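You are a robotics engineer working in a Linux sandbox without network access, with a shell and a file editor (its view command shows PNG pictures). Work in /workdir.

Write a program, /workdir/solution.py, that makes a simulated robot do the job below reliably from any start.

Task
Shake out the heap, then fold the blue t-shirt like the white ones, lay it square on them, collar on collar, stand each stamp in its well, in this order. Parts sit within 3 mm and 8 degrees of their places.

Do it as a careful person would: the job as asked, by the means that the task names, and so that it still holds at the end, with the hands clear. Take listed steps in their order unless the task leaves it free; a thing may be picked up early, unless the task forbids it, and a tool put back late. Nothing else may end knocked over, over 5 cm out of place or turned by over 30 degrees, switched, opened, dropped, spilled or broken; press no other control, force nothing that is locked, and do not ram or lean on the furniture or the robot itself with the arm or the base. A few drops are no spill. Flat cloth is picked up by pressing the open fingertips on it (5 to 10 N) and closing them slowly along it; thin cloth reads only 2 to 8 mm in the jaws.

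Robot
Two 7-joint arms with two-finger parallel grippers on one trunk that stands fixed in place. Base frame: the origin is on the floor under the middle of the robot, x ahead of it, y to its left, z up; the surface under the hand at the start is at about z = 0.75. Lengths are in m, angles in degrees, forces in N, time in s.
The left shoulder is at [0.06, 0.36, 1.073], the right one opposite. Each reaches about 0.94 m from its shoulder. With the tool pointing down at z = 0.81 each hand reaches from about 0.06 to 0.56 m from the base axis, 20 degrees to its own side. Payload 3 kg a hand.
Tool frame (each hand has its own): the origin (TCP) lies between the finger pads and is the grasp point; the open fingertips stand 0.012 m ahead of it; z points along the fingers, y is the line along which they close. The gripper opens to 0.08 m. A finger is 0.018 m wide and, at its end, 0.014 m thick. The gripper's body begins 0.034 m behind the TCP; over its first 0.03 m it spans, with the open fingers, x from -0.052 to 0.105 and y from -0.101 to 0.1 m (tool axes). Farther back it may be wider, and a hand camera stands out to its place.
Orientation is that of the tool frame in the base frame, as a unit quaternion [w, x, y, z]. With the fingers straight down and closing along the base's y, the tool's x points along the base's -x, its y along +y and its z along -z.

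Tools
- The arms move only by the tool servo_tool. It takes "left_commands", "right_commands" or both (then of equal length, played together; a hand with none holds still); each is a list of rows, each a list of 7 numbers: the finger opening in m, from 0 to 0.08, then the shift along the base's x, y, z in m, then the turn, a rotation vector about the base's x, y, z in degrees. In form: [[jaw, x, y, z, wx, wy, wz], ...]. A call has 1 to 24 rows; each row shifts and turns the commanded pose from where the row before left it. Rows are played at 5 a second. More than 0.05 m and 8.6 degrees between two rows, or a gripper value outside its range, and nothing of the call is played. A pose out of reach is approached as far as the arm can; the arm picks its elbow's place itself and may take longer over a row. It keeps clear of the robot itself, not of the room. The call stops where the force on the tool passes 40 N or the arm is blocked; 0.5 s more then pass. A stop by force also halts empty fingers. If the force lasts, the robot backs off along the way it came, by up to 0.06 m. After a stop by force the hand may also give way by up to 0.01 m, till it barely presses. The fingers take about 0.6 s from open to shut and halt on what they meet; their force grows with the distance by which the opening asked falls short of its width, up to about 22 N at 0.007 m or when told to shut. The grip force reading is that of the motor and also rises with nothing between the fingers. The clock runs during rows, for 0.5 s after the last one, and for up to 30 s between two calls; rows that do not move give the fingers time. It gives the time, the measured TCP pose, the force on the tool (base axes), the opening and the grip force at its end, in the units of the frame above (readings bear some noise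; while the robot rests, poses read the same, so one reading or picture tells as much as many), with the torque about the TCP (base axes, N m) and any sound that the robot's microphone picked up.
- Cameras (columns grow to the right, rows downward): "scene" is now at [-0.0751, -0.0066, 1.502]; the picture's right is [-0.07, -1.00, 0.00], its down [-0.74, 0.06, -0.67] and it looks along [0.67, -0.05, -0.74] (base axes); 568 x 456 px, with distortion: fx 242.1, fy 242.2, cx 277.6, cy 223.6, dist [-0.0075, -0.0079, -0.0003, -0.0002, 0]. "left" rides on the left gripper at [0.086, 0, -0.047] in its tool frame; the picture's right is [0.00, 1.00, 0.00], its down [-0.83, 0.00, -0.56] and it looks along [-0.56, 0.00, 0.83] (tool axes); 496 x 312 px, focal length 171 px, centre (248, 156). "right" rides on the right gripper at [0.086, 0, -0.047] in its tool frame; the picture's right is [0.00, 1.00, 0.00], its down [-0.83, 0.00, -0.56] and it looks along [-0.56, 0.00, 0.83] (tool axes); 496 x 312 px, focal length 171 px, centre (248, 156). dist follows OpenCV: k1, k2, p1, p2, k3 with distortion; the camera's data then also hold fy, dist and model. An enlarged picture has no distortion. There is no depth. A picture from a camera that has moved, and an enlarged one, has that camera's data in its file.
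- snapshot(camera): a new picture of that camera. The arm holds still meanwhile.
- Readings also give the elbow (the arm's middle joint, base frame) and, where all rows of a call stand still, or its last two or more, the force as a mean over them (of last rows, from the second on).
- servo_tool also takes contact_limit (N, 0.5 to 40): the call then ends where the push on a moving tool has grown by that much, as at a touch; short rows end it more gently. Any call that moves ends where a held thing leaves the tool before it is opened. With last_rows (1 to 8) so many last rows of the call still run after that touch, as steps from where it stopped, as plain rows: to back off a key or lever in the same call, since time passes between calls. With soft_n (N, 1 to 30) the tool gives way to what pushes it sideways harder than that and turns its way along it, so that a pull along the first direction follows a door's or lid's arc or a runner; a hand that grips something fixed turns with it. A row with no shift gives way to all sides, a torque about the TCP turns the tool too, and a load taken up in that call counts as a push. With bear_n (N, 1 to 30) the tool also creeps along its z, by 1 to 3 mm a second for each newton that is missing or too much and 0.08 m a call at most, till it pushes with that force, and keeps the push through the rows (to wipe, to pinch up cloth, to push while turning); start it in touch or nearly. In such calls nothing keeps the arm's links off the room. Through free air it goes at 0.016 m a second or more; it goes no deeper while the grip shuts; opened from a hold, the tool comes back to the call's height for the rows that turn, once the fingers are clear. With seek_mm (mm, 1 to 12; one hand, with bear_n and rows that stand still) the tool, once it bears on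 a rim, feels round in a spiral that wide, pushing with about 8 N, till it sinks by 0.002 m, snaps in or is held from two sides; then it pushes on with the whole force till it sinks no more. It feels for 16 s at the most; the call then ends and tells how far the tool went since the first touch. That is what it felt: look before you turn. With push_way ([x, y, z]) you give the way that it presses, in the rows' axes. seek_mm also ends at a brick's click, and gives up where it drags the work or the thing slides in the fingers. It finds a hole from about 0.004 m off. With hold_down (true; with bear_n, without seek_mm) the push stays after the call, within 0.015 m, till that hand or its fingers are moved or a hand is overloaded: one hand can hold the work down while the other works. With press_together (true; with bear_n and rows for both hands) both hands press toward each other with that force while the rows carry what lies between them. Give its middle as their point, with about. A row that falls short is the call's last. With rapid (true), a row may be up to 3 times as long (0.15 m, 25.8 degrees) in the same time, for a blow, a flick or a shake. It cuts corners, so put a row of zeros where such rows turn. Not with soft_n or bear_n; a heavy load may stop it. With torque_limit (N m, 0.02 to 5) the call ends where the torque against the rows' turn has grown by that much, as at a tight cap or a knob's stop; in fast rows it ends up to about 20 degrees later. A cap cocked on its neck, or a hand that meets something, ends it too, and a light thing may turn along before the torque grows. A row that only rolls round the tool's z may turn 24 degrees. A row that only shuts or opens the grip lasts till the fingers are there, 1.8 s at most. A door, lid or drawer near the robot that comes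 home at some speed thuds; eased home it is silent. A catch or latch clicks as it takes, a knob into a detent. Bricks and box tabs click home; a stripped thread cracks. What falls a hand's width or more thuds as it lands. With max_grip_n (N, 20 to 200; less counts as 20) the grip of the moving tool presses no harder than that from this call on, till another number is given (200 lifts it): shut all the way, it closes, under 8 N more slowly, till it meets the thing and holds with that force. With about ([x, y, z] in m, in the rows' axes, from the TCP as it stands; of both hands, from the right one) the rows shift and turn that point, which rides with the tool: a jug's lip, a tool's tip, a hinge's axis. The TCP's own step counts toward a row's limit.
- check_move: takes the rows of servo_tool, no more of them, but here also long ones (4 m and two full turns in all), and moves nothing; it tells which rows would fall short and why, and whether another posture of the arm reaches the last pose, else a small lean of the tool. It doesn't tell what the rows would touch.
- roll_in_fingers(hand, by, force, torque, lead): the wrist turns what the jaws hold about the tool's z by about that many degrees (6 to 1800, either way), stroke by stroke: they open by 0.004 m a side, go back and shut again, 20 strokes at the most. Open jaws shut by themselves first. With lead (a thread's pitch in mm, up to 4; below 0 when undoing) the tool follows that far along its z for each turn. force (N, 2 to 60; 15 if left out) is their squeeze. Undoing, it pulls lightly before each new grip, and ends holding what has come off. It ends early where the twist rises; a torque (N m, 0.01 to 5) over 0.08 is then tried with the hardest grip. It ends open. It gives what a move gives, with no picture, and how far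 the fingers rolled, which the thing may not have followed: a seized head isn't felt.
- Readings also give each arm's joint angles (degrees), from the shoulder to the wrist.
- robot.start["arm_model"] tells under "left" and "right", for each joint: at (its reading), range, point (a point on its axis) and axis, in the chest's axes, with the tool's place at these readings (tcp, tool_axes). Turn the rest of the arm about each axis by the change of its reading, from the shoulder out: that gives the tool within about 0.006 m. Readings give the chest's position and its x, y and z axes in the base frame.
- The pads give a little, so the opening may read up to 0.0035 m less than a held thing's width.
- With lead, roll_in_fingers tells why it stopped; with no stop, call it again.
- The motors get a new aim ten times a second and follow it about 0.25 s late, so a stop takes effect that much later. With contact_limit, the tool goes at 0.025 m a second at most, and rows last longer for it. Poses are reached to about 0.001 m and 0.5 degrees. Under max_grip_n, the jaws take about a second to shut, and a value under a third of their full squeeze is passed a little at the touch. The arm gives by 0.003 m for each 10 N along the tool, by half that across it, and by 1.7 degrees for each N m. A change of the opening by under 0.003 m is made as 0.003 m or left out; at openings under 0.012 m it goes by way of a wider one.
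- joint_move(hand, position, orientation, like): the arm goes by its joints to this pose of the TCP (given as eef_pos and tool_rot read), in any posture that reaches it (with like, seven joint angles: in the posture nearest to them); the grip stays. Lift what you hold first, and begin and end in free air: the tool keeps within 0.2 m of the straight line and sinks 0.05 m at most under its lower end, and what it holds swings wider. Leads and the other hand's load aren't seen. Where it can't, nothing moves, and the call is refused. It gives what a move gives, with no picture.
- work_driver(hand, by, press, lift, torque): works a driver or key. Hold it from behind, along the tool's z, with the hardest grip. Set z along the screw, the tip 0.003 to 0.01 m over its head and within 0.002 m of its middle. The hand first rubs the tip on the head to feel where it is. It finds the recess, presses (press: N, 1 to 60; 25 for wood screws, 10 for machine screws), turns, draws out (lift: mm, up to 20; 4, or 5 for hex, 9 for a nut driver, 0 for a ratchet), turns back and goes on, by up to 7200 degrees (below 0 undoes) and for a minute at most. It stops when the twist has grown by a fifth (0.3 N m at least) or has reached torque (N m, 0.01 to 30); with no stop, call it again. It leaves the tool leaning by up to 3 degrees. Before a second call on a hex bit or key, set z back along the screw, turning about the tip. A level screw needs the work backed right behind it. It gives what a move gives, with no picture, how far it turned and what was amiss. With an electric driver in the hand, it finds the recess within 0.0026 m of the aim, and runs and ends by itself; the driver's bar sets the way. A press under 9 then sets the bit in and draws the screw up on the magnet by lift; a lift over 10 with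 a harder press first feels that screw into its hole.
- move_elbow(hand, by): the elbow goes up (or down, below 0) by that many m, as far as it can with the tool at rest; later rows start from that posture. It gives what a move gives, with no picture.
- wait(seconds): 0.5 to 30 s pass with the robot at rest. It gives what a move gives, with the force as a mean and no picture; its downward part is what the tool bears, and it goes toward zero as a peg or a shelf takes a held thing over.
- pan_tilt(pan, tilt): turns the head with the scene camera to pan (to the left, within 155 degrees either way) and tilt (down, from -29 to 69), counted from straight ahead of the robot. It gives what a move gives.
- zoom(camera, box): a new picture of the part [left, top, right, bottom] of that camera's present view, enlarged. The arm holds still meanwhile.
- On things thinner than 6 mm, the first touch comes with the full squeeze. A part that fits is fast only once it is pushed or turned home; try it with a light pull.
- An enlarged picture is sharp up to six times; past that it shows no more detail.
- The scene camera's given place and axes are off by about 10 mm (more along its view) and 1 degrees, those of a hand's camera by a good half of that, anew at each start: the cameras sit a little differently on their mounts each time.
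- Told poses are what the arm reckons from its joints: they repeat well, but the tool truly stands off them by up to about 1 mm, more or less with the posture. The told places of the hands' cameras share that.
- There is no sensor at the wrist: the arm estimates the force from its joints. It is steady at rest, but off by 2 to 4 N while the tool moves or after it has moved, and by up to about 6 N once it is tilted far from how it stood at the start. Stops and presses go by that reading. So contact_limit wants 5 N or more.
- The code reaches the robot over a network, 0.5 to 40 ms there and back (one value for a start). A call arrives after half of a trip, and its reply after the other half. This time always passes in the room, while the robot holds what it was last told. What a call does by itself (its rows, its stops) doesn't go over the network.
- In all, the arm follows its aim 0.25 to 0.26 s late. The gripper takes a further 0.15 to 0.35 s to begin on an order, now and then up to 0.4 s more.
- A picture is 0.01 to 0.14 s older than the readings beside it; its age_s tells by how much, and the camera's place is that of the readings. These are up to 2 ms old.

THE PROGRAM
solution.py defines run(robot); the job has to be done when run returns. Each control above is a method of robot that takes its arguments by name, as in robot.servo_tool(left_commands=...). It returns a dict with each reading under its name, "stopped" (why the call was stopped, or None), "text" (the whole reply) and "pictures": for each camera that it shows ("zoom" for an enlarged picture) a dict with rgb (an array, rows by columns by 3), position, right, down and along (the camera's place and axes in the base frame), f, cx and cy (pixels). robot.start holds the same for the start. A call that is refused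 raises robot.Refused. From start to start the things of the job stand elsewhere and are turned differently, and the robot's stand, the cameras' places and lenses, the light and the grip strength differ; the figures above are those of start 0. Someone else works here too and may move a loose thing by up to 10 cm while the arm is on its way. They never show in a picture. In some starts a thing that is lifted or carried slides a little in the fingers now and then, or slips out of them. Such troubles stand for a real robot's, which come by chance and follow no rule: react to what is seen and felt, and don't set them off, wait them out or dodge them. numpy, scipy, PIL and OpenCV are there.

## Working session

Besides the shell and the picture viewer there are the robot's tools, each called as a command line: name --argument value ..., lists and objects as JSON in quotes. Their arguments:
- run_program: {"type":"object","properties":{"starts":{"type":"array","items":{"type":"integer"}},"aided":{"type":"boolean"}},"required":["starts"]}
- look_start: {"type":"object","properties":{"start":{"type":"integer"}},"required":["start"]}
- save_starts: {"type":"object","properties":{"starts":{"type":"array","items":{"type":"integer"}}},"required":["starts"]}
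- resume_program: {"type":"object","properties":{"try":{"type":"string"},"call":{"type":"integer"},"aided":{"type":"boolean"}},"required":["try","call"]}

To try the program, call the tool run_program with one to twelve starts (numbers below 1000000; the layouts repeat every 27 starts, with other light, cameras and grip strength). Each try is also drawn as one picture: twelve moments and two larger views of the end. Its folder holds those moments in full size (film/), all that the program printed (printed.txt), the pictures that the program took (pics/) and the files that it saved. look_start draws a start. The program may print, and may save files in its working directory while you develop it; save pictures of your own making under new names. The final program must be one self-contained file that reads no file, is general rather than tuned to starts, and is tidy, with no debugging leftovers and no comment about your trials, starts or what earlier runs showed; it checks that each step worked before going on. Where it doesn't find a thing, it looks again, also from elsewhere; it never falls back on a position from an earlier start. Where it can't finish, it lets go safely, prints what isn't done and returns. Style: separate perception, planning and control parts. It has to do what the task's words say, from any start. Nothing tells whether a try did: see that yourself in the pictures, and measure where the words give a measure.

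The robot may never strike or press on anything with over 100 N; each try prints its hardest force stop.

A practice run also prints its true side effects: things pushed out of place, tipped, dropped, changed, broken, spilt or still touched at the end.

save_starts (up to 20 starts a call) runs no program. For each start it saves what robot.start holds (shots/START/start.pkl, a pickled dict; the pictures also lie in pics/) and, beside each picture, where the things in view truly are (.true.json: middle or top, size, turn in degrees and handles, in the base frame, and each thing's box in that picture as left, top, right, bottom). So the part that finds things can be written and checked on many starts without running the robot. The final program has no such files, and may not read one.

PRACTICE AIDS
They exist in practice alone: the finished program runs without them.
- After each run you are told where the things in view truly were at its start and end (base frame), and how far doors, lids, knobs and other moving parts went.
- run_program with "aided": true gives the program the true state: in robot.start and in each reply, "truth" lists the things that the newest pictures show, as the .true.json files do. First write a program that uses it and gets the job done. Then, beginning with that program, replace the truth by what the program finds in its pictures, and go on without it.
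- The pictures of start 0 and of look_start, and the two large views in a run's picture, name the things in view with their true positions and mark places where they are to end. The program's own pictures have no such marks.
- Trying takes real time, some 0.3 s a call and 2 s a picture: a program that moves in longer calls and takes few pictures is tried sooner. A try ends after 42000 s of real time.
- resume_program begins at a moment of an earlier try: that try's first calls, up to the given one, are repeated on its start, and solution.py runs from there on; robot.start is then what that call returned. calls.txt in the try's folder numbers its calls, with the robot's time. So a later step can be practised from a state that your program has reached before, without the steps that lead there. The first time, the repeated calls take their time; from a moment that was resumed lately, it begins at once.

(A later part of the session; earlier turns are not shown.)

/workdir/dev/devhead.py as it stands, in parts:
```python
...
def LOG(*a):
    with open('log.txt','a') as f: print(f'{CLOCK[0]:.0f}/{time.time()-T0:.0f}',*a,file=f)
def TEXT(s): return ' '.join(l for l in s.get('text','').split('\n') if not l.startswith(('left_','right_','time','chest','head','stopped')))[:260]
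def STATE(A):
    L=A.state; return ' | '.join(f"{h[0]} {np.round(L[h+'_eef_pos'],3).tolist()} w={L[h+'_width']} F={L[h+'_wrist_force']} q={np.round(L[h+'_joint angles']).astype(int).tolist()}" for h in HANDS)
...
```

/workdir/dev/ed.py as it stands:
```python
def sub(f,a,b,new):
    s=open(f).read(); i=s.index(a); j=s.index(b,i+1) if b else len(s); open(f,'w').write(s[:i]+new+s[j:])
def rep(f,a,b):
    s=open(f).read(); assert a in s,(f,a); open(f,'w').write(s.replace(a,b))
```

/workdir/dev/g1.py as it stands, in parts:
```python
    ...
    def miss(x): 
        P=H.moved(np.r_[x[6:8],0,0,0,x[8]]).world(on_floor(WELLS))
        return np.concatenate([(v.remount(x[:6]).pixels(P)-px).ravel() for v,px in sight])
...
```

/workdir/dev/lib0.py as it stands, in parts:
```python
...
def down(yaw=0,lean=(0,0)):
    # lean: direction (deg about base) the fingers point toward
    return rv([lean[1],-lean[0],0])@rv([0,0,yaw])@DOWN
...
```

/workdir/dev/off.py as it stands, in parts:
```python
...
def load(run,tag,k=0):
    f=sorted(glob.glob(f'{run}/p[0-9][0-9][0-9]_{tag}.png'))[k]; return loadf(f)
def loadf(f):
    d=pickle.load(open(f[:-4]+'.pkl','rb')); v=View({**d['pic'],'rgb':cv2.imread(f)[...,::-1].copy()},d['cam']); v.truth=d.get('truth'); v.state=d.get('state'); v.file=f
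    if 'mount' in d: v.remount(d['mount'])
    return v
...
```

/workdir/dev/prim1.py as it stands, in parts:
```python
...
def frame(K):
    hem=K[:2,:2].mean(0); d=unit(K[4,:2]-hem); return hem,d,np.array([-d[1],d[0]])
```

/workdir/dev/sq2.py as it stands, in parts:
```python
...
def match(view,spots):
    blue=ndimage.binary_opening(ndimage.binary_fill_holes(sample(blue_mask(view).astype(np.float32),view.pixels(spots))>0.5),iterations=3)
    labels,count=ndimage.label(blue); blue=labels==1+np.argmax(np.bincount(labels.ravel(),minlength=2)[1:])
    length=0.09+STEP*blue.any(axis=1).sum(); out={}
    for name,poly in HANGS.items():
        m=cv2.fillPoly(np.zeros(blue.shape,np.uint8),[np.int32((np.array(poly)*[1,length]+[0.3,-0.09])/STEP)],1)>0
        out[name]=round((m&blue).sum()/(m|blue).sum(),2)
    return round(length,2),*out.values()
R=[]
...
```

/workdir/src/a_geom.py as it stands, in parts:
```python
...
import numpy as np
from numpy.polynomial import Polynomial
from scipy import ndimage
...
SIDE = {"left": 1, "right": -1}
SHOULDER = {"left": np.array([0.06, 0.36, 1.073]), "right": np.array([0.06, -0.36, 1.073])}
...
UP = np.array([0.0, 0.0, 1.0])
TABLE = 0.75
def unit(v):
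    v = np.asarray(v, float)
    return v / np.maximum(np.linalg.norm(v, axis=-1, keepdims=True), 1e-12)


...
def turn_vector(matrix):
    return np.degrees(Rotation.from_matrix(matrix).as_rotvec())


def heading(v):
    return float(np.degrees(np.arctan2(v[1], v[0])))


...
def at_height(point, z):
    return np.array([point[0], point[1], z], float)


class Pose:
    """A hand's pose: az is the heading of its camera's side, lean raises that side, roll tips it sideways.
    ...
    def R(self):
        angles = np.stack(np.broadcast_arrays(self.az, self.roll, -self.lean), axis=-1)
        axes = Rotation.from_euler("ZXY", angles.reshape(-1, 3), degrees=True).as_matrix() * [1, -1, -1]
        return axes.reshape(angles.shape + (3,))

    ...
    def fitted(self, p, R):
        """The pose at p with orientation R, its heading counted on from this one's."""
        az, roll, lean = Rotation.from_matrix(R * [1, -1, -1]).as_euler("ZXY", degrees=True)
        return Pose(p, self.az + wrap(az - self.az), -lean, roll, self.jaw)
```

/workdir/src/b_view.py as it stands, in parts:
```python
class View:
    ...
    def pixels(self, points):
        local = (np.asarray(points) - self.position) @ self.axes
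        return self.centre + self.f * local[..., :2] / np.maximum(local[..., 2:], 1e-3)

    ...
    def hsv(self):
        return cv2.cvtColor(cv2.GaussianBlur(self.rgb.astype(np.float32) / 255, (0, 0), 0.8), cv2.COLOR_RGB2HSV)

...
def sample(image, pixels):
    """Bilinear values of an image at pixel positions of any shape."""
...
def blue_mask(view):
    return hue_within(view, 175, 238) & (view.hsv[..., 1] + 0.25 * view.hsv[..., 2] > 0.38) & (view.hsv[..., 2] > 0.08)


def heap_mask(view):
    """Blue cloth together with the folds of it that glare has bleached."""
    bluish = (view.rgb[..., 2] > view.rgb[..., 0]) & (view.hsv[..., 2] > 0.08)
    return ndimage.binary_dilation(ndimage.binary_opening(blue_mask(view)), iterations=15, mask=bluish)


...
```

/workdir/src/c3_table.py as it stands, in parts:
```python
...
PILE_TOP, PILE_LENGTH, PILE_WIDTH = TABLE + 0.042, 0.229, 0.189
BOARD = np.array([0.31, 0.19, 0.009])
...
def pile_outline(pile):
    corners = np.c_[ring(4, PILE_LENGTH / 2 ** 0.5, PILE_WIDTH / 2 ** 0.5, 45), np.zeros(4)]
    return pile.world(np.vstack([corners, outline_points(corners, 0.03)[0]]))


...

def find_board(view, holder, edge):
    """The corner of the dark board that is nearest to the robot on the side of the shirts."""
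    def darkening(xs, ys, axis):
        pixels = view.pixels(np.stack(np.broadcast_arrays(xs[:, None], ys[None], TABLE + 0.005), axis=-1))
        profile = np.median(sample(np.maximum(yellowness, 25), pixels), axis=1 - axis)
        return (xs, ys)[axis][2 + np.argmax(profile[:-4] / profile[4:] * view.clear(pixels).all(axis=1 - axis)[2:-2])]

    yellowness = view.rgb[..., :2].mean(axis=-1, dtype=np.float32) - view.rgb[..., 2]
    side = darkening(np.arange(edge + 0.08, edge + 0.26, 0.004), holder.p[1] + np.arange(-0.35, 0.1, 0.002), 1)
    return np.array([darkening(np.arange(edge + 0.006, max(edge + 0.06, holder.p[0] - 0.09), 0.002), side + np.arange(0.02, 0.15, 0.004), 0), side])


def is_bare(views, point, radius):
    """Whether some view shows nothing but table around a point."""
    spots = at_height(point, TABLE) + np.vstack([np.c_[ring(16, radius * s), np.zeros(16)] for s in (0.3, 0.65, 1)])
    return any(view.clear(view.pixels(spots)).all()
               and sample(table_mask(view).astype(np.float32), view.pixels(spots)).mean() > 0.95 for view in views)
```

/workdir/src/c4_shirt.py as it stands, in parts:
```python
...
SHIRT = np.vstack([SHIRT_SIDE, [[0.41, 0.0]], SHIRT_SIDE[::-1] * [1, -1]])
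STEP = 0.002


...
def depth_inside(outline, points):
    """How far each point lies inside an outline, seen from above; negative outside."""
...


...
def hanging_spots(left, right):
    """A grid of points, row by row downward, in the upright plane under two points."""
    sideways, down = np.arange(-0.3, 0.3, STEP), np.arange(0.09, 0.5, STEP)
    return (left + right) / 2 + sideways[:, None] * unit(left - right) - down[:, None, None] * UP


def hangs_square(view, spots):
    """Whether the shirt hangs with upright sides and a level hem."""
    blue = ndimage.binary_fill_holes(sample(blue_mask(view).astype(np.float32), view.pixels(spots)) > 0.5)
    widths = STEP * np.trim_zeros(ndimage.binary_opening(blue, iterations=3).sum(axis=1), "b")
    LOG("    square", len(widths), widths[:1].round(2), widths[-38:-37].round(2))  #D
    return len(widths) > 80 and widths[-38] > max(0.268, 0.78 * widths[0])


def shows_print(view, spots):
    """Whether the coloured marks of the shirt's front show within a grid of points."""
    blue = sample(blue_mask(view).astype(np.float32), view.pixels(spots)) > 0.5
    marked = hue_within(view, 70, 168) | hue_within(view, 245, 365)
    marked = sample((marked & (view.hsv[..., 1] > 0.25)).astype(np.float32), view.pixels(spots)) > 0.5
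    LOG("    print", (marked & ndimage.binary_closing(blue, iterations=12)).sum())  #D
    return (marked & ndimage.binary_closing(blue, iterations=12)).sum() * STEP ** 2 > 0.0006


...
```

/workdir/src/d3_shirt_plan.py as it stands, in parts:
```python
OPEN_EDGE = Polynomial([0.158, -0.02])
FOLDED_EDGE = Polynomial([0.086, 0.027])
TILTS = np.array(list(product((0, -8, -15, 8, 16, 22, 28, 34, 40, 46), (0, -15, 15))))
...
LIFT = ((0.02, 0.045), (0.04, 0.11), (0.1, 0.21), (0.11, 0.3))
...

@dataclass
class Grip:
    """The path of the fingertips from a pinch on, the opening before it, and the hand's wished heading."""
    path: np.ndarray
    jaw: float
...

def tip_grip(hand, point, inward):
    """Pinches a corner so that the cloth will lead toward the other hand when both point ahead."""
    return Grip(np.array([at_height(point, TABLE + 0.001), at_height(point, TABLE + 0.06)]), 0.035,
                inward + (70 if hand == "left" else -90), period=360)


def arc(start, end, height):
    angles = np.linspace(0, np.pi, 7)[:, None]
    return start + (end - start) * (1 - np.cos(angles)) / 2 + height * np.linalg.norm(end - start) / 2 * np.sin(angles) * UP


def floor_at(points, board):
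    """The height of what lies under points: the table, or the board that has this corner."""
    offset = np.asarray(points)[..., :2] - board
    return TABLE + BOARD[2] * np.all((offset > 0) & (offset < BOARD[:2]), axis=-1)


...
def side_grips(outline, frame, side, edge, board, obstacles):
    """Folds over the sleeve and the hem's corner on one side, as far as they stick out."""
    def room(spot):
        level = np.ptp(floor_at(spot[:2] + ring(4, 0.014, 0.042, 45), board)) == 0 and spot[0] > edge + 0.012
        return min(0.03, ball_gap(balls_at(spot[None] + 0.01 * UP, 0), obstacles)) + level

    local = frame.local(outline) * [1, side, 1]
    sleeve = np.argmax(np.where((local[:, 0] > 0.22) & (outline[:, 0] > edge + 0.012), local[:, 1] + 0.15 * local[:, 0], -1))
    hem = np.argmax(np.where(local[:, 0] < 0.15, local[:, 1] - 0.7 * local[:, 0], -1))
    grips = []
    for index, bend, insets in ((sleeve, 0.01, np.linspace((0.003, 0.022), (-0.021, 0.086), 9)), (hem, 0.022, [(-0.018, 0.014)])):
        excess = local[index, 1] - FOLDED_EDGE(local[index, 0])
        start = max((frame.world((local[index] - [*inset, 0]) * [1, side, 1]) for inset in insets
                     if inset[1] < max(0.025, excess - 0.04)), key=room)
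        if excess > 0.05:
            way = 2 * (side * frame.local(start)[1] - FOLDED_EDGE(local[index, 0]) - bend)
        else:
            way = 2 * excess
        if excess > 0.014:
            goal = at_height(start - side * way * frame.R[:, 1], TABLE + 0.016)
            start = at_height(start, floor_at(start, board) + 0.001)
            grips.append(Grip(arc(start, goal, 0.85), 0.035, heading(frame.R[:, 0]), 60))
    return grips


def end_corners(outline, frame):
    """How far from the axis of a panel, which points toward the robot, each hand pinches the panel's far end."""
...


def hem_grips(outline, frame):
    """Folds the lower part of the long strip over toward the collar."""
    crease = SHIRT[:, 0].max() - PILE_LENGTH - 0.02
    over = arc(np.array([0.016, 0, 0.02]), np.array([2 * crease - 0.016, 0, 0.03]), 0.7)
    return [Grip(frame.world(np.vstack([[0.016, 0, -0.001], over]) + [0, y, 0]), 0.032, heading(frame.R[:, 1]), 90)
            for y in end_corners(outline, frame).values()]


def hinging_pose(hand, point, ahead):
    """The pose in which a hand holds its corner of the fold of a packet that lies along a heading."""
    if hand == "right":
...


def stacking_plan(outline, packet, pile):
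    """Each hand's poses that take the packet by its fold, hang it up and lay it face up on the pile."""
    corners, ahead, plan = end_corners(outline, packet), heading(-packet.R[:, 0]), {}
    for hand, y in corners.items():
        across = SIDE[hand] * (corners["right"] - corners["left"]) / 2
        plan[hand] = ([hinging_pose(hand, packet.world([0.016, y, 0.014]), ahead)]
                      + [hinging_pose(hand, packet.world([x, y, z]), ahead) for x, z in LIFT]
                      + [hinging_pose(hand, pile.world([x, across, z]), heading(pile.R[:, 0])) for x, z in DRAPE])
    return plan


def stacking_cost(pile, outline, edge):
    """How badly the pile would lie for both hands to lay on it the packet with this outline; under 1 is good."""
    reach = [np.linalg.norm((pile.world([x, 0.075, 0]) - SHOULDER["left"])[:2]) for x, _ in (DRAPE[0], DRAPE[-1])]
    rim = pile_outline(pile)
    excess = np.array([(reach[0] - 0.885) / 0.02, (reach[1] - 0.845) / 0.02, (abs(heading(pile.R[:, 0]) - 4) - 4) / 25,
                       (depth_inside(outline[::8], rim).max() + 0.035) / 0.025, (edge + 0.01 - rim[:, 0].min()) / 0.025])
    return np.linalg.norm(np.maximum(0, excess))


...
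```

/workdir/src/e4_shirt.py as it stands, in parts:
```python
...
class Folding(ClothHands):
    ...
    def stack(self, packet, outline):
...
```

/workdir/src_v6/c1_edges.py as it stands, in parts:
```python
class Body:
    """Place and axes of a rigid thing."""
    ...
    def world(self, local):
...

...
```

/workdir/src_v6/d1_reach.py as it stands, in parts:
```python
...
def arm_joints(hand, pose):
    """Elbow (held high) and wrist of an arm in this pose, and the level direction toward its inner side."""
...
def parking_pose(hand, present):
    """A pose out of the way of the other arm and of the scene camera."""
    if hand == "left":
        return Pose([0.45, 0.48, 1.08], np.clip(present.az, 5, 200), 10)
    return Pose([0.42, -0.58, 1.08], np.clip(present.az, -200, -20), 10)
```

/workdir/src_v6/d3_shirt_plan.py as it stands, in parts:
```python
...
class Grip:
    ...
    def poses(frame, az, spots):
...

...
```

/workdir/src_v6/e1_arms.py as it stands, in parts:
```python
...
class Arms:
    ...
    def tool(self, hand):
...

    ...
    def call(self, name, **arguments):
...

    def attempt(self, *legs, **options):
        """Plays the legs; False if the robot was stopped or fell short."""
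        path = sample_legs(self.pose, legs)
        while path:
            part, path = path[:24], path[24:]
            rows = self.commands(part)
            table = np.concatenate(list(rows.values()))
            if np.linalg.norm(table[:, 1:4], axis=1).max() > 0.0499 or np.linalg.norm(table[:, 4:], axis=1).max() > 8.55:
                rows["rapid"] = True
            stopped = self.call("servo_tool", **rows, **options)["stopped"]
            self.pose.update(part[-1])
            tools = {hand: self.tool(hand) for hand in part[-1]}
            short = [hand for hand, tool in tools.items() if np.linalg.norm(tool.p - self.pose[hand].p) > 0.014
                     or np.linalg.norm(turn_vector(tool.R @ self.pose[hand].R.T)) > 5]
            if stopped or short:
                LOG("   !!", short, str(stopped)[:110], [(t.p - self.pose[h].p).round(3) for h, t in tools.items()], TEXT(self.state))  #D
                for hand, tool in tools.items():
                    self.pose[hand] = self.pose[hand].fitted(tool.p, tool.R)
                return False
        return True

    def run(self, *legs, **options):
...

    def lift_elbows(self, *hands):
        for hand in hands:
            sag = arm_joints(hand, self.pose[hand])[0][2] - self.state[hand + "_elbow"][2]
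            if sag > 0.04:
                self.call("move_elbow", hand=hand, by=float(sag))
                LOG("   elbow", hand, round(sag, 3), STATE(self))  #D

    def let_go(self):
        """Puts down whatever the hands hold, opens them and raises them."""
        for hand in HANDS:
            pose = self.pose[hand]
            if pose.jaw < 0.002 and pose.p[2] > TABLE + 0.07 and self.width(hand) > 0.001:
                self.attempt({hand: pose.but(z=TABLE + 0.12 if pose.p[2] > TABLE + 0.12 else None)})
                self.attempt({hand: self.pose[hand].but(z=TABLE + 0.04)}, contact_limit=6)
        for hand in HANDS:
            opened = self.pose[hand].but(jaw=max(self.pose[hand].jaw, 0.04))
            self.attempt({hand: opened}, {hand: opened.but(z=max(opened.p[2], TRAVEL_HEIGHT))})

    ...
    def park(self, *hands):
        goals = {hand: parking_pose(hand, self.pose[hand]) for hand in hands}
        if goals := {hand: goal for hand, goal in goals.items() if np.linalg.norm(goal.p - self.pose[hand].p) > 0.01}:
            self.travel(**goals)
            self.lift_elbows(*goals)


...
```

View /workdir/v/a.png

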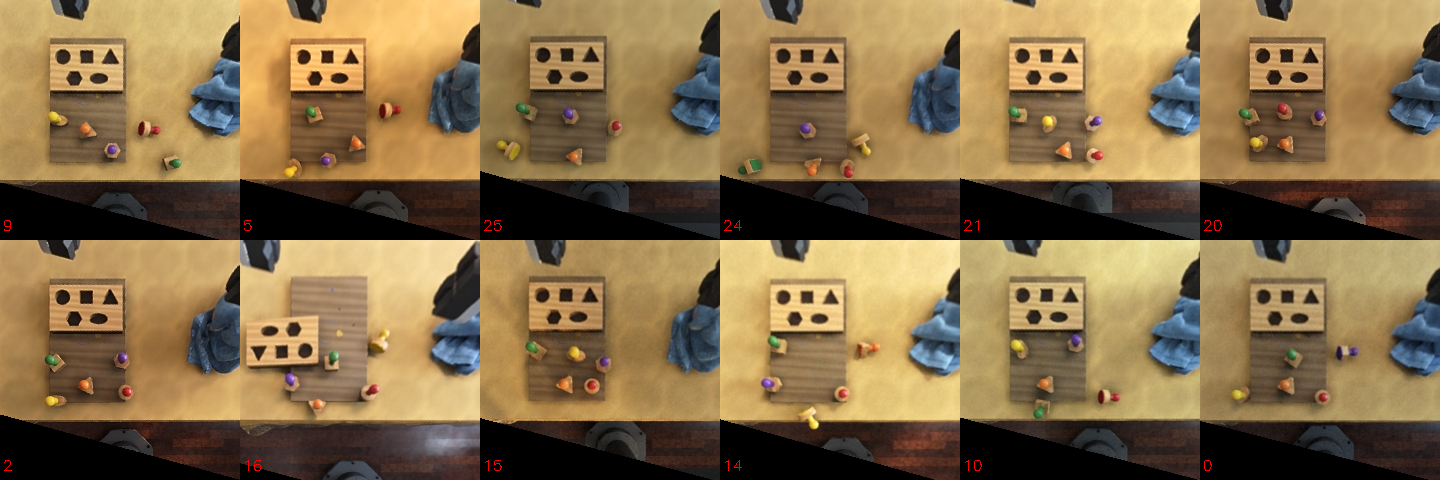

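```bash
cd /workdir; cp -r src src_v7; cat dev/ed.py; python - <<'E'
exec(open('dev/ed.py').read())
s=open('src/c3_table.py').read()
a=s.index('def find_board'); b=s.index('def is_bare')
s=s[:a]+'''def find_board(view, holder, edge):
    """The corner of the dark board that is nearest to the robot on the side of the shirts."""
    xs, ys = np.arange(edge + 0.006, edge + 0.48, 0.002), holder.p[1] + np.arange(-0.35, 0.3, 0.002)
    colours = sample(view.rgb.astype(np.float32), view.pixels(np.stack(np.broadcast_arrays(xs[:, None], ys, TABLE + 0.005), axis=-1)))
    yellowness = np.log(np.maximum(colours[..., :2].mean(axis=-1) - colours[..., 2], 25))
    along, across = (np.clip(-ndimage.gaussian_filter1d(yellowness, 1.5, axis, order=1), -0.12, 0.12) for axis in (0, 1))
    length, width = np.round(BOARD[:2] / 0.002).astype(int)
    ends = sliding_window_view(along[:-length] - 0.5 * along[length:], width + 1, axis=1).mean(axis=-1)
    sides = sliding_window_view(across[:, :-width] - 0.5 * across[:, width:], length + 1, axis=0).mean(axis=-1)
    row, column = np.unravel_index(np.argmax(ends + sides), ends.shape)
    return np.array([xs[row], ys[column]])


'''+s[b:]
open('src/c3_table.py','w').write(s)
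rep('src/a_geom.py','from numpy.polynomial','from numpy.lib.stride_tricks import sliding_window_view\nfrom numpy.polynomial')
E
cat > dev/bd2.py <<'E'
exec(open('dev/off.py').read())
out=[]
for f in sorted(glob.glob('runs/0*_start*/p*_survey.png')):
    v=loadf(f); b=(v.truth or {}).get('stamp board'); h=(v.truth or {}).get('stamp holder')
    if not b or not h or int(f[5:8])<9: continue
    c=np.array(b['centre'][:2])-BOARD[:2]/2; e=(find_board(v,Body(np.array(h['centre']),np.eye(3)),c[0]-0.051)-c)*1000
    out.append((f[6:8]+'.'+f.split('start')[1].split('/')[0],*e.round().astype(int).tolist()))
a=np.array([o[1:] for o in out]); print(len(a),a.min(0),a.max(0),np.median(a,0),[o for o in out if max(map(abs,o[1:]))>6])
E
python dev/bd2.py
cat >> dev/sq2.py <<'E'
E
sed -i 's/    return round(length,2),\*out.values()/    pts=np.argwhere(blue); box=cv2.minAreaRect(np.float32(pts))[1] if len(pts) else (1,1)\n    return round(length,2),*out.values(),round(blue.sum()\/box[0]\/box[1],2)/' dev/sq2.py; python dev/sq2.py | head -12
```

```text
def sub(f,a,b,new):
    s=open(f).read(); i=s.index(a); j=s.index(b,i+1) if b else len(s); open(f,'w').write(s[:i]+new+s[j:])
def rep(f,a,b):
    s=open(f).read(); assert a in s,(f,a); open(f,'w').write(s.replace(a,b))
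36 [-11  -3] [11  1] [-1. -1.] [('09.4', -11, -1), ('09.7', 11, -1)]
02 17 min [0.2  0.66 0.6  0.55 0.64] med [0.29 0.72 0.88 0.59 0.71] max [0.34 0.76 0.92 0.69 0.79]
02~ 6 min [0.21 0.5  0.63 0.42 0.55] med [0.24 0.68 0.71 0.53 0.72] max [0.27 0.76 0.9  0.7  0.75]
11~ 3 min [0.48 0.02 0.11 0.   0.74] med [0.5  0.02 0.12 0.   0.76] max [0.5  0.02 0.12 0.   0.76]
13 7 min [0.17 0.26 0.33 0.33 0.54] med [0.18 0.28 0.36 0.36 0.59] max [0.32 0.6  0.71 0.58 0.61]
20 9 min [0.24 0.46 0.46 0.51 0.65] med [0.27 0.69 0.58 0.68 0.69] max [0.33 0.75 0.65 0.85 0.71]
20~ 23 min [0.11 0.01 0.   0.01 0.49] med [0.21 0.45 0.52 0.5  0.59] max [0.36 0.68 0.7  0.89 1.  ]
23 11 min [0.26 0.82 0.67 0.64 0.85] med [0.28 0.85 0.69 0.72 0.91] max [0.35 0.88 0.77 0.76 0.94]
23~ 1 min [0.31 0.81 0.61 0.78 0.95] med [0.31 0.81 0.61 0.78 0.95] max [0.31 0.81 0.61 0.78 0.95]
30~ 5 min [0.27 0.37 0.26 0.46 0.62] med [0.38 0.65 0.58 0.69 0.76] max [0.4  0.71 0.68 0.73 0.8 ]
31 16 min [0.19 0.64 0.57 0.7  0.65] med [0.22 0.72 0.63 0.77 0.73] max [0.33 0.74 0.68 0.83 0.79]
31~ 17 min [0.2  0.53 0.48 0.59 0.49] med [0.24 0.59 0.52 0.73 0.67] max [0.34 0.67 0.66 0.81 0.77]
32 14 min [0.29 0.77 0.63 0.63 0.85] med [0.32 0.84 0.7  0.7  0.92] max [0.36 0.94 0.78 0.79 0.96]
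```

```bash
cd /workdir; cat > dev/moved.py <<'E'
import pickle,glob,numpy as np,sys
for d in sorted(glob.glob(f'runs/{sys.argv[1]}_start*')):
    last={};out=[];on=False
    for f in sorted(glob.glob(d+'/p*.pkl')):
        on=(on or 'pick_up' in f) and 'check_holder' not in f
        for n,t in pickle.load(open(f,'rb'))['truth'].items():
            if n=='blue t-shirt' or 'centre' not in t: continue
            c=np.array(t['centre'])
            if on and n in last and np.linalg.norm(c-last[n])>0.003 and not('white' in n and ('pile' in f or 'stack' in f or 'run' in f[-8:])): out.append(f"{f.split('/')[-1][1:12]}:{n.replace('stamp','').strip()[:6]}{((c-last[n])*1000).round().astype(int)[:2].tolist()}")
            last[n]=c
    print(d.split('start')[-1],*out)
E
python dev/moved.py 019; grep -a 'mount right' runs/019_start25/log.txt; sed -n 1,50p src/e3_stamps.py; sed -n 84,142p src/e3_stamps.py
```

```text
0
10
14
15
16 074_take_fr:round[3, 1] 074_take_fr:oval[89, -19] 075_take_lo:holder[-8, -7] 075_take_lo:round[-2, -19] 075_take_lo:triang[-6, -6] 075_take_lo:hexago[-10, -18] 075_take_lo:oval[-26, -33] 075_take_lo:board[-6, -14] 076_take_lo:oval[6, -39] 079_take_fr:oval[61, -34] 080_stretch:holder[-2, -3] 080_stretch:round[-602, 53] 080_stretch:triang[-3, -2] 080_stretch:hexago[-2, -5] 080_stretch:oval[-69, 20] 081_hang_by:oval[-51, 0] 082_lay_ope:oval[29, 0] 084_fold_si:hexago[4, 53]
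2
20
21
24 045_fold_si:holder[-7, -4] 045_fold_si:triang[-8, -9] 045_fold_si:hexago[-7, -8] 046_fold_he:board[-7, -5]
25 042_take_lo:folded[-10, -2]
5
9 049_fold_si:holder[6, -13] 049_fold_si:triang[6, -6] 049_fold_si:oval[10, -7] 051_fold_he:board[6, -10]
11/38 mount right 4 [-2.9  6.  -2.2] [ 0.49  0.79 -0.31] [ 0.4976 -0.5893  0.7917] [ 0.3 -1.6 -8.1] 0.38
class StampWork:
    """Stands stamps aside and in their wells, with the left hand."""

    def __init__(self, table):
        self.table, self.arms, self.eyes = table, table.arms, table.eyes

    def take(self, colour, goals):
        """Takes a stamp by its knob and carries it over one of the goals.

        Returns its pose in the hand and the pose that puts it down, or None if it was moved or lost."""
        arms, stamp = self.arms, self.table.stamps[colour]
        obstacles = self.table.obstacles(colour)
        for grasp, put in stamp_moves("left", colour, stamp, goals, obstacles, arms.pose["left"])[:25]:
            over = grasp.but(by=0.04 * (UP if stamp.tilt > 55 else stamp.R[:, 2]))
            carry = carrying_legs(grasp, put, relative(tool_body(grasp), stamp), obstacles)
            if arms.can(*travel_legs(arms.pose, {"left": over}), {"left": grasp}, *carry, {"left": put}):
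                break
        else:
            raise Trouble(f"the {colour} stamp cannot be reached")
        LOG("  take", colour, "grasp", np.round([grasp.az, grasp.lean, grasp.roll]), "put", np.round([put.az, put.lean, put.roll]), put.p.round(3))  #D
        arms.travel(still=1, left=over)
        view = self.eyes.see("left", stamp.world(HEAD / 2), 0.1)
        seen, share = refit_stamp(colour, [view], stamp, self.table.holder)
        LOG("    over", round(share, 2), ((seen.world(HEAD) - stamp.world(HEAD)) * 1000).round(1))  #D
        if share < 0.4 or np.linalg.norm(seen.world(HEAD) - stamp.world(HEAD)) > 0.006:
            return None
        arms.run({"left": grasp, "step": 0.0105}, {"left": grasp})
        held = relative(arms.tool("left"), stamp)
        arms.run({"left": grasp.but(jaw=0)}, *carry, max_grip_n=STAMP_GRIP)
        LOG("    carried", round(carry[0]["left"].p[2], 3), arms.width("left"), arms.state["left_finger_force"])  #D
        return (held, put.but(jaw=0)) if arms.width("left") > 0.008 else None

    def release(self):
        opened = self.arms.pose["left"].but(jaw=KNOB_JAW)
        self.arms.run({"left": opened, "rows": 2}, {"left": opened.but(z=TRAVEL_HEIGHT), "step": 0.03})
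        self.arms.lift_elbows("left")

    def in_hand(self, colour, held):
        """The held stamp's pose in the hand as its camera sees it, or None if it is not there."""
        tool = self.arms.tool("left")
        stamp = combined(tool, held)
        view = self.eyes.see("left", stamp.world(HEAD / 3), 0.085)
        for slide in (0, 0.004, 0.008):
            start = Body(stamp.p - slide * UP, stamp.R)
            seen, share = refit_stamp(colour, [view], start, self.table.holder, (0.004, 0.002, 0.001, 0.001))
            LOG("    in hand", round(share, 2), ((relative(tool, seen).p - held.p) * 1000).round(2), turn_vector(relative(tool, seen).R @ held.R.T).round(1))  #D
            if share > 0.55:
                return relative(tool, seen)
        return None

                with suppress(Trouble):
                    table.find_stamp(colour)

    def insert(self, colour):
        """Takes an upright stamp, lines it up with its well by eye and lowers it in."""
        arms, table = self.arms, self.table
        taken = self.take(colour, well_poses(colour, table.holder))
        held = taken and taken[0]
        for nudge in (None, 0, 0, 0.001, -0.001):
            held = held and self.in_hand(colour, held)
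            if held is None:
                break
            stamp = combined(arms.tool("left"), held)
            others = [stamp] + [table.stamps[other] for other in table.seated]
            holder, share = fit_holder([self.eyes.see("left", table.holder.p, 0.2)], table.holder, others)
            LOG("    holder", round(share, 2), ((holder.p - table.holder.p) * 1000).round(2), turn_vector(holder.R @ table.holder.R.T).round(1))  #D
            if share < 0.4:
                break
            goal = max(well_poses(colour, holder, 0.003), key=lambda pose: np.trace(pose.R.T @ stamp.R))
            goal.p += (nudge or 0) * arms.tool("left").R[:, 0]
            arms.settle("left", pose_for(goal, held, arms.pose["left"]))
            if nudge is None:
                continue
            above = arms.pose["left"]
            arms.attempt({"left": above.but(by=-(0.002 + WELL_DEPTH) * holder.R[:, 2]), "step": 0.0018}, contact_limit=6)
            depth = -holder.local(combined(arms.tool("left"), held).p)[2]
            LOG("    depth", round(depth * 1000, 1), arms.force("left"))  #D
            if depth > WELL_DEPTH - 0.003:
                table.seated.add(colour)
                self.release()
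                return
            arms.run({"left": above, "rows": 3})
        if arms.width("left") > 0.008 and arms.pose["left"].jaw == 0:
            self.put_back(colour, held or taken[0])
        self.release()

    def put_back(self, colour, held):
        put = pose_for(self.table.stamps[colour], held, self.arms.pose["left"])
        put = max((put.but(az=put.az + 360 * k) for k in (-1, 0, 1)), key=lambda pose: wrist_room("left", pose))
        self.arms.travel(left=put.but(by=0.02 * UP))
        self.arms.attempt({"left": put, "step": 0.004}, contact_limit=7)

    def seat_all(self):
        """Works on the stamps till each is seen to stand in its well."""
        table, tries = self.table, dict.fromkeys(WELLS, 0)
        self.arms.park("right")
        table.check_holder()
        while waiting := [colour for colour in WELLS if colour not in table.seated and tries[colour] < 7]:
            colour = min(waiting, key=lambda c: (c not in table.stamps, tries[c], c in table.stamps and table.stamps[c].tilt > 55))
            tries[colour] += 1 if colour in table.stamps else 4
            with self.arms.recovering():
                stamp = table.find_stamp(colour)
                if is_seated(colour, stamp, table.holder):
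                    table.seated.add(colour)
                elif stamp.tilt > 55:
                    self.stand_aside(colour)
                else:
                    self.insert(colour)
                    table.check_holder()
```

```bash
cd /workdir; python - <<'E'
exec(open('dev/ed.py').read())
# ---- perception
sub('src/c4_shirt.py','def hangs_square','def shows_print','''def hanging_shape(view, spots):
    """The cloth that is seen on a grid of hanging spots."""
    blue = ndimage.binary_fill_holes(sample(blue_mask(view).astype(np.float32), view.pixels(spots)) > 0.5)
    labels = ndimage.label(ndimage.binary_opening(blue, iterations=3))[0]
    return labels == 1 + np.argmax(np.bincount(labels.ravel(), minlength=2)[1:])


def hangs_square(shape):
    """Whether the shirt hangs with straight sides and a level hem."""
    if shape.any(axis=1).sum() * STEP < 0.15:
        return False
    LOG("    square", shape.any(axis=1).sum(), round(shape.sum() / np.prod(cv2.minAreaRect(np.float32(np.argwhere(shape)))[1]), 2))  #D
    return shape.sum() > 0.82 * np.prod(cv2.minAreaRect(np.float32(np.argwhere(shape)))[1])


def diagonal_match(shape, hem_hand):
    """How like a shape is to the shirt hanging from a corner of the hem in one hand and the far cuff in the other."""
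    length = HANGING_TOP + STEP * shape.any(axis=1).sum()
    corners = (HANGING_DIAGONAL * [SIDE[hem_hand], length] - [0, HANGING_TOP]) / STEP + [shape.shape[1] / 2, 0]
    model = cv2.fillPoly(np.zeros(shape.shape, np.uint8), [np.int32(corners)], 1) > 0
    return (model & shape).sum() / (model | shape).sum()


''')
rep('src/c4_shirt.py','STEP = 0.002\n','''HANGING_DIAGONAL = np.array([(0.25, 0), (0.085, 0.58), (0.115, 0.66), (0.105, 1), (0, 0.94), (-0.19, 0.75), (-0.25, 0)])
HANGING_TOP = 0.09
ON_PILE = PILE_TOP + 0.015
STEP = 0.002
''')
rep('src/c4_shirt.py','np.arange(0.09, 0.5, STEP)','np.arange(HANGING_TOP, 0.5, STEP)')
open('src/c4_shirt.py','a').write('''

def outline_area(outline):
    return cv2.contourArea(np.float32(outline[:, :2]))


def overhangs(outline, pile):
    """How far the cloth reaches over the pile's near and right edge (first row) and its far and left edge."""
    local = pile.local(outline)[:, :2]
    return np.array([-local.min(axis=0), local.max(axis=0)]) - [PILE_LENGTH / 2, PILE_WIDTH / 2]


def stacking_miss(outline, pile):
    """By how much the folded shirt differs from the pile in its edges or its size."""
    over = overhangs(outline, pile)
    return max(np.abs(over).max(), np.abs(over.sum(axis=0)).max(), -depth_inside(outline, pile_outline(pile)[:4]).min() - 0.02)
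''')
rep('src/b_view.py','def heap_mask(view):','''def shirt_mask(view):
    """Blue cloth without the white cloth that a colour cast makes bluish."""
    blue = blue_mask(view)
    return blue & (view.hsv[..., 1] > 0.5 * np.median(view.hsv[blue, 1])) if blue.any() else blue


def heap_mask(view):''')
# ---- planning
sub('src/d1_reach.py','    """A pose out of the way of the other arm',None,'''    """A pose out of the way of the other arm and of the scene camera, far enough out that the upper arm leans forward."""
    if hand == "left":
        return Pose([0.7, 0.5, 1.06], np.clip(present.az, 5, 200))
    return Pose([0.67, -0.6, 1.06], np.clip(present.az, -200, -20))
''')
f='src/d3_shirt_plan.py'
rep(f,'FOLDED_EDGE = Polynomial([0.086, 0.027])','FOLDED_EDGE = Polynomial([0.082, 0.012])\nCREASE = 0.202')
sub(f,'LIFT = ','\n\n\n@dataclass','''LIFT = ((0.02, 0.045), (0.04, 0.11), (0.095, 0.2), (0.1, 0.28))
DRAPE = ((0.53, 1.14), (0.47, 0.93), (0.185, 0.73), (-0.145, 0.43), (-0.38, 0.18))''')
sub(f,'def tip_grip','def floor_at','''def tip_grip(hand, point, inward):
    """Pinches a corner so that the cloth will lead toward the other hand when both point ahead."""
    return Grip(point + np.outer((0.001, 0.06), UP), 0.035, inward + (70 if hand == "left" else -90), period=360)


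def arc(start, end, height):
    angles = np.linspace(0, np.pi, 7)[:, None]
    return start + (end - start) * (1 - np.cos(angles)) / 2 + height * np.linalg.norm(end - start) / 2 * np.sin(angles) * UP


''')
sub(f,'        if excess > 0.05:\n            way','    return grips','''        if excess > 0.05:
            way = 2 * (side * frame.local(start)[1] - FOLDED_EDGE(local[index, 0]) - bend)
            ends = (way, 0.026), (way + stroke, 0.019)
        else:
            ends = (1.7 * excess, 0.016), (1.7 * excess, 0.03)
        if excess > 0.018:
            goal, out = (at_height(start - side * way * frame.R[:, 1], TABLE + height) for way, height in ends)
            start = at_height(start, floor_at(start, board) + 0.001)
            grips.append(Grip(np.vstack([arc(start, goal, 0.7), out]), 0.035, heading(frame.R[:, 0]), 60))
''')
rep(f,'    for index, bend, insets in ((sleeve, 0.01, np.linspace((0.003, 0.022), (-0.021, 0.086), 9)), (hem, 0.022, [(-0.018, 0.014)])):',
'''    for index, bend, stroke, insets in ((sleeve, 0.014, 0.05, np.linspace((0.003, 0.022), (-0.021, 0.086), 9)),
                                        (hem, 0.022, 0.035, [(-0.018, 0.014)])):''')
rep(f,"as far as they stick out.","as far as they stick out, and strokes them down.")
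sub(f,'    crease = SHIRT','            for y in end_corners','''    over = arc(np.array([0.016, 0, 0.02]), np.array([2 * CREASE - 0.016, 0, 0.03]), 0.7)
    return [Grip(frame.world(np.vstack([[0.016, 0, -0.001], over, over[-1] + 0.03 * UP]) + [0, y, 0]), 0.032, heading(frame.R[:, 1]), 90)
''')
sub(f,'def stacking_plan','def stacking_cost','''def stacking_plan(outline, packet, length, pile):
    """Each hand's poses that take the packet by its fold and hang it over the pile, and the legs that lay it down face up."""
    corners, hanging, laying = end_corners(outline, packet), {}, {}
    for hand, y in corners.items():
        across = SIDE[hand] * (corners["right"] - corners["left"]) / 2
        over, *laying[hand] = [hinging_pose(hand, pile.world([x, across, z]), heading(pile.R[:, 0])) for x, z in length * np.array(DRAPE)]
        hanging[hand] = [hinging_pose(hand, packet.world([x, y, z]), heading(-packet.R[:, 0])) for x, z in ((0.016, 0.014), *LIFT)] + [over]
    return hanging, laying


''')
rep(f,"pile.world([x, 0.075, 0])","pile.world([x * PILE_LENGTH, 0.075, 0])")
rep(f,"and the legs that lay it down face up","and those that lay it down face up")
# ---- control
f='src/e1_arms.py'
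sub(f,'            self.pose.update(part[-1])\n','        return True\n','''            self.pose.update(part[-1])
            if stopped or self.miss(part[-1]) > 0.014:
                row = np.argmin([self.miss(poses) for poses in part])
                LOG("   !!", row, len(part), round(self.miss(part[row]), 3), str(stopped)[:80], TEXT(self.state)[:150], STATE(self))  #D
                self.pose.update({hand: pose.fitted(self.tool(hand).p, self.tool(hand).R) for hand, pose in part[row].items()})
                if stopped or row == len(part) - 1 or self.miss(part[row]) > 0.03:
                    return False
                path = part[row + 1:] + path
''')
rep(f,'''    def attempt(self, *legs, **options):
        """Plays the legs; False if the robot was stopped or fell short."""''','''    def miss(self, poses):
        """How far the hands are from poses; a degree counts as 2.8 mm."""
        return max(max(np.linalg.norm(self.tool(hand).p - pose.p), 0.0028 * np.linalg.norm(turn_vector(self.tool(hand).R @ pose.R.T)))
                   for hand, pose in poses.items())

    def attempt(self, *legs, **options):
        """Plays the legs, going on where a row falls a little short; False if the robot was stopped or missed the end."""''')
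rep(f,'    def let_go(self):','''    def unwind(self, hand):
        """Turns an upper arm back that has wound up toward its stops; the hand must be in free air."""
        joints, pose = self.state[hand + "_joint angles"], self.pose[hand]
        if abs(joints[2]) > 50:
            elbow, wrist = (point - SHOULDER[hand] for point in arm_joints(hand, pose)[:2])
            like = [-SIDE[hand] * heading(wrist), heading([elbow[2], elbow[:2] @ unit(wrist[:2])]) - 14.6, 0, joints[3], 0, *joints[5:]]
            with suppress(Trouble):
                self.call("joint_move", hand=hand, position=pose.p.tolist(), like=[float(angle) for angle in like],
                          orientation=np.roll(Rotation.from_matrix(pose.R).as_quat(), 1).tolist())
            LOG("   unwind", hand, np.round(joints), np.round(self.state[hand + "_joint angles"]), round(self.miss({hand: pose}), 4))  #D

    def let_go(self):''')
rep(f,'            self.lift_elbows(*goals)\n','''            for hand in goals:
                self.unwind(hand)
                self.lift_elbow(hand)
''')
sub(f,'    def lift_elbows','    def unwind','''    def lift_elbow(self, hand):
        sag = arm_joints(hand, self.pose[hand])[0][2] - self.state[hand + "_elbow"][2]
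        if sag > 0.04:
            self.call("move_elbow", hand=hand, by=float(sag))
            LOG("   elbow", hand, round(sag, 3), STATE(self))  #D

''')
rep('src/e3_stamps.py','lift_elbows','lift_elbow')
E
grep -n 'lift_elbows' src/*.py dev/mock2.py; grep -n -A22 '^class Body' src/*.py | cut -d- -f3- | head -40; grep -n -A3 'def tool_body\|def relative\|def combined' src/*.py | cut -d- -f3-; cat dev/mock2.py
```

```text
src/c1_edges.py:1:class Body:
    """Place and axes of a rigid thing."""

    def __init__(self, p, R):
        self.p, self.R = np.array(p, float), R

    def world(self, local):
        return self.p + np.asarray(local) @ self.R.T

    def local(self, world):
        return (world - self.p) @ self.R

    def moved(self, change):
        return Body(self.p + change[:3], turn(change[3:]) @ self.R)

    @property
    def tilt(self):
        return float(np.degrees(np.arccos(np.clip(self.R[2, 2], -1, 1))))


def outline_points(corners, spacing):
    """Points along a closed outline, its direction there and the side that each lies on."""
    sides = np.roll(corners, -1, axis=0) - corners
src/d2_stamp_plan.py:6:def tool_body(pose):
    return Body(pose.p, pose.R)


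src/d2_stamp_plan.py:10:def relative(frame, body):
    return Body(frame.local(body.p), frame.R.T @ body.R)


src/d2_stamp_plan.py:14:def combined(frame, body):
    return Body(frame.world(body.p), frame.R @ body.R)


import sys,os,pickle,json,time,numpy as np,cv2,inspect
sys.path.insert(0,'/workdir/dev'); from mock import Mock; from layouts import layout
src=open('/workdir/solution.py').read(); os.makedirs('/tmp/mock',exist_ok=True); os.chdir('/tmp/mock')
for sid in map(int,sys.argv[1:]):
    os.system('rm -f /tmp/mock/*'); G={}; exec(compile(src,'/workdir/solution.py','exec'),G); globals().update({k:v for k,v in G.items() if not k.startswith('__')})
    CUFF_GRIP,HEM_GRIP=np.array([[0.325,0.214],[0.017,0.143]]); b,h,p,sh=layout(sid); o=np.array(b['centre'][:2])-[0.576,0.126]; S=dict(n={},worst=[9,9,999])
    class M(Mock):
        def cam(s,c):
            pic=dict(s.start['pictures'][c])
            if c!='scene':
                w,x,y,z=s.s[c+'_tool_rot']; R=Rotation.from_quat([x,y,z,w]).as_matrix(); A=R@CAMERA_AXES
                pic.update(position=s.s[c+'_eef_pos']+R@CAMERA_IN_TOOL,right=A[:,0],down=A[:,1],along=A[:,2])
            return pic
        def snapshot(s,camera): return dict(s.s,pictures={camera:s.cam(camera)})
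        def check_move(s,**k): return dict(text='ok')
        def move_elbow(s,**k): return dict(s.s)
        def servo_tool(s,contact_limit=None,**k):
            if contact_limit==5.5:
                n=S['n']['taut']=S['n'].get('taut',0)+1; w=(0.51 if n==1 else 0.45)-(s.s['left_eef_pos'][1]-s.s['right_eef_pos'][1])
                return dict(Mock.servo_tool(s,[[0,0,w/8,0,0,0,0]]*4,[[0,0,-w/8,0,0,0,0]]*4),stopped='touch')
            return dict(Mock.servo_tool(s,**k),stopped=None)
        def zoom(s,camera,box):
            pic=s.cam(camera); H,W=pic['rgb'].shape[:2]; assert 0<=box[0]<box[2]<=W and 0<=box[1]<box[3]<=H; k=W/(box[2]-box[0])
            pic.update(f=pic['f']*k,cx=(pic['cx']-box[0])*k,cy=(pic['cy']-box[1])*k,rgb=np.full((H,W,3),(215,185,100),np.uint8)); v=View(pic,camera)
            F={f.function:f.frame.f_locals for f in inspect.stack(0)}; T=np.c_[SHIRT,np.zeros(13)]; T=outline_points(T,0.004)[0]; P=None
            L,R=np.array(s.s['left_eef_pos']),np.array(s.s['right_eef_pos'])
            def held(a,b):
                z=(T[:,:2]@[1,1j]-(a+b)/2)*abs(b-a)/(b-a); return z.real[:,None],np.maximum(z.imag*np.sign(z.imag.mean()),0)[:,None]
            if 'pick_up' in F:
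                c=np.array(sh['own_corners'][2]); m=np.array(sh['centre'])
                if 'put' in S: c=S['put']; m=c+[0.1,-0.06,0]
                c[2]=m[2]=0.755; P=np.vstack([m+np.c_[ring(20,0.07,phase=heading(c-m))[3:-2],np.zeros(15)],c+0.02*unit(c-m)])
            elif 'take_lowest' in F: l=F['take_lowest']; e=unit(l['way']); n=np.cross(UP,e); P=l['start']+np.array([0.05*e,0.12*e+0.05*n,0.3*e,0.12*e-0.05*n])
            elif 'stretch' in F: a,d=held(CUFF_GRIP@[1,1j],(HEM_GRIP if S['n']['taut']==1 else CUFF_GRIP)@[1,-1j]); P=(L+R)/2-a*unit(R-L)-d*UP
            elif 'take_free_sleeve' in F: a,d=held(CUFF_GRIP@[1,1j],HEM_GRIP@[1,-1j]); P=at_height(R+[0,0.24,0],0.755)+a*[0,1,0]-d*[1,0,0]
            elif 'stack' in F or 'return_pile' in F: P=pile_outline(S['pile'])[:4]
            elif 'hang_by_hem' in F: T[:,0]=np.minimum(T[:,0],0.31); P=-T+F['hang_by_hem']['self'].middle+[0.11,0,0]
            else:
                n=S['n'].get('fold',0)
                if n>=1: T[:,1]=np.minimum(T[:,1],0.09)
                if n>=2: T[:,1]=np.maximum(T[:,1],-0.09)
                if n>=3: T[:,0]=np.maximum(T[:,0],0.21)
                P=S['place'].world(T)
            cv2.fillPoly(pic['rgb'],[np.int32(v.pixels(P))],(100,160,210)); return dict(s.s,pictures={'zoom':pic})
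    def survey(t):
        t.arms.park(*HANDS); t.edge=0.375+o[0]; t.board=np.array([0.421,0.031])+o; S['pile']=t.pile=Body(at_height(p['centre'],PILE_TOP),turn(wrap(p['yaw']+90)*UP)); t.holder=Body(at_height(h['centre'],HOLDER_TOP),np.eye(3))
    Table.survey=survey; Table.find_pile=lambda t:setattr(t,'pile',S.setdefault('pile',t.pile)); StampWork.clear_the_way=StampWork.seat_all=lambda s:None
    def wrapm(C,name,after):
        f=getattr(C,name)
        def g(s,*a,**k):
            r=f(s,*a,**k); after(s,*a); return r
        setattr(C,name,g)
    wrapm(ClothHands,'fold',lambda s,*a:S['n'].update(fold=S['n'].get('fold',0)+1))
    def fp(*a,f=folding_place): S['place']=f(*a); return S['place']
    def pp(pile,side,*a,f=plan_push):
        P=f(pile,side,*a); S['pile']=P[1]; return P
    G['folding_place']=fp; G['plan_push']=pp
    att=Arms.attempt
    def attempt(s,*legs,**k):
        for q in sample_legs(s.pose,legs):
            q={**s.pose,**q}; B=[arm_balls(h,q[h]) for h in HANDS]; m=[ball_gap(B[0][0],B[1][0]),min(B[0][1],B[1][1]),min(wrist_room(h,q[h]) for h in HANDS)]
            if m[0]<0.035 or m[1]<-0.002 or m[2]<-8: S.setdefault('bad',{})['/'.join(f.function for f in inspect.stack(0)[1:7] if f.function not in('run','g','<module>'))]=np.round(m,3).tolist()
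        return att(s,*legs,**k)
    Arms.attempt=attempt
    m=M(sid); G['run'](m); print(sid,m.s['time_s'],m.calls,open('log.txt').read().count('STACKED'),S.get('bad',''))
```

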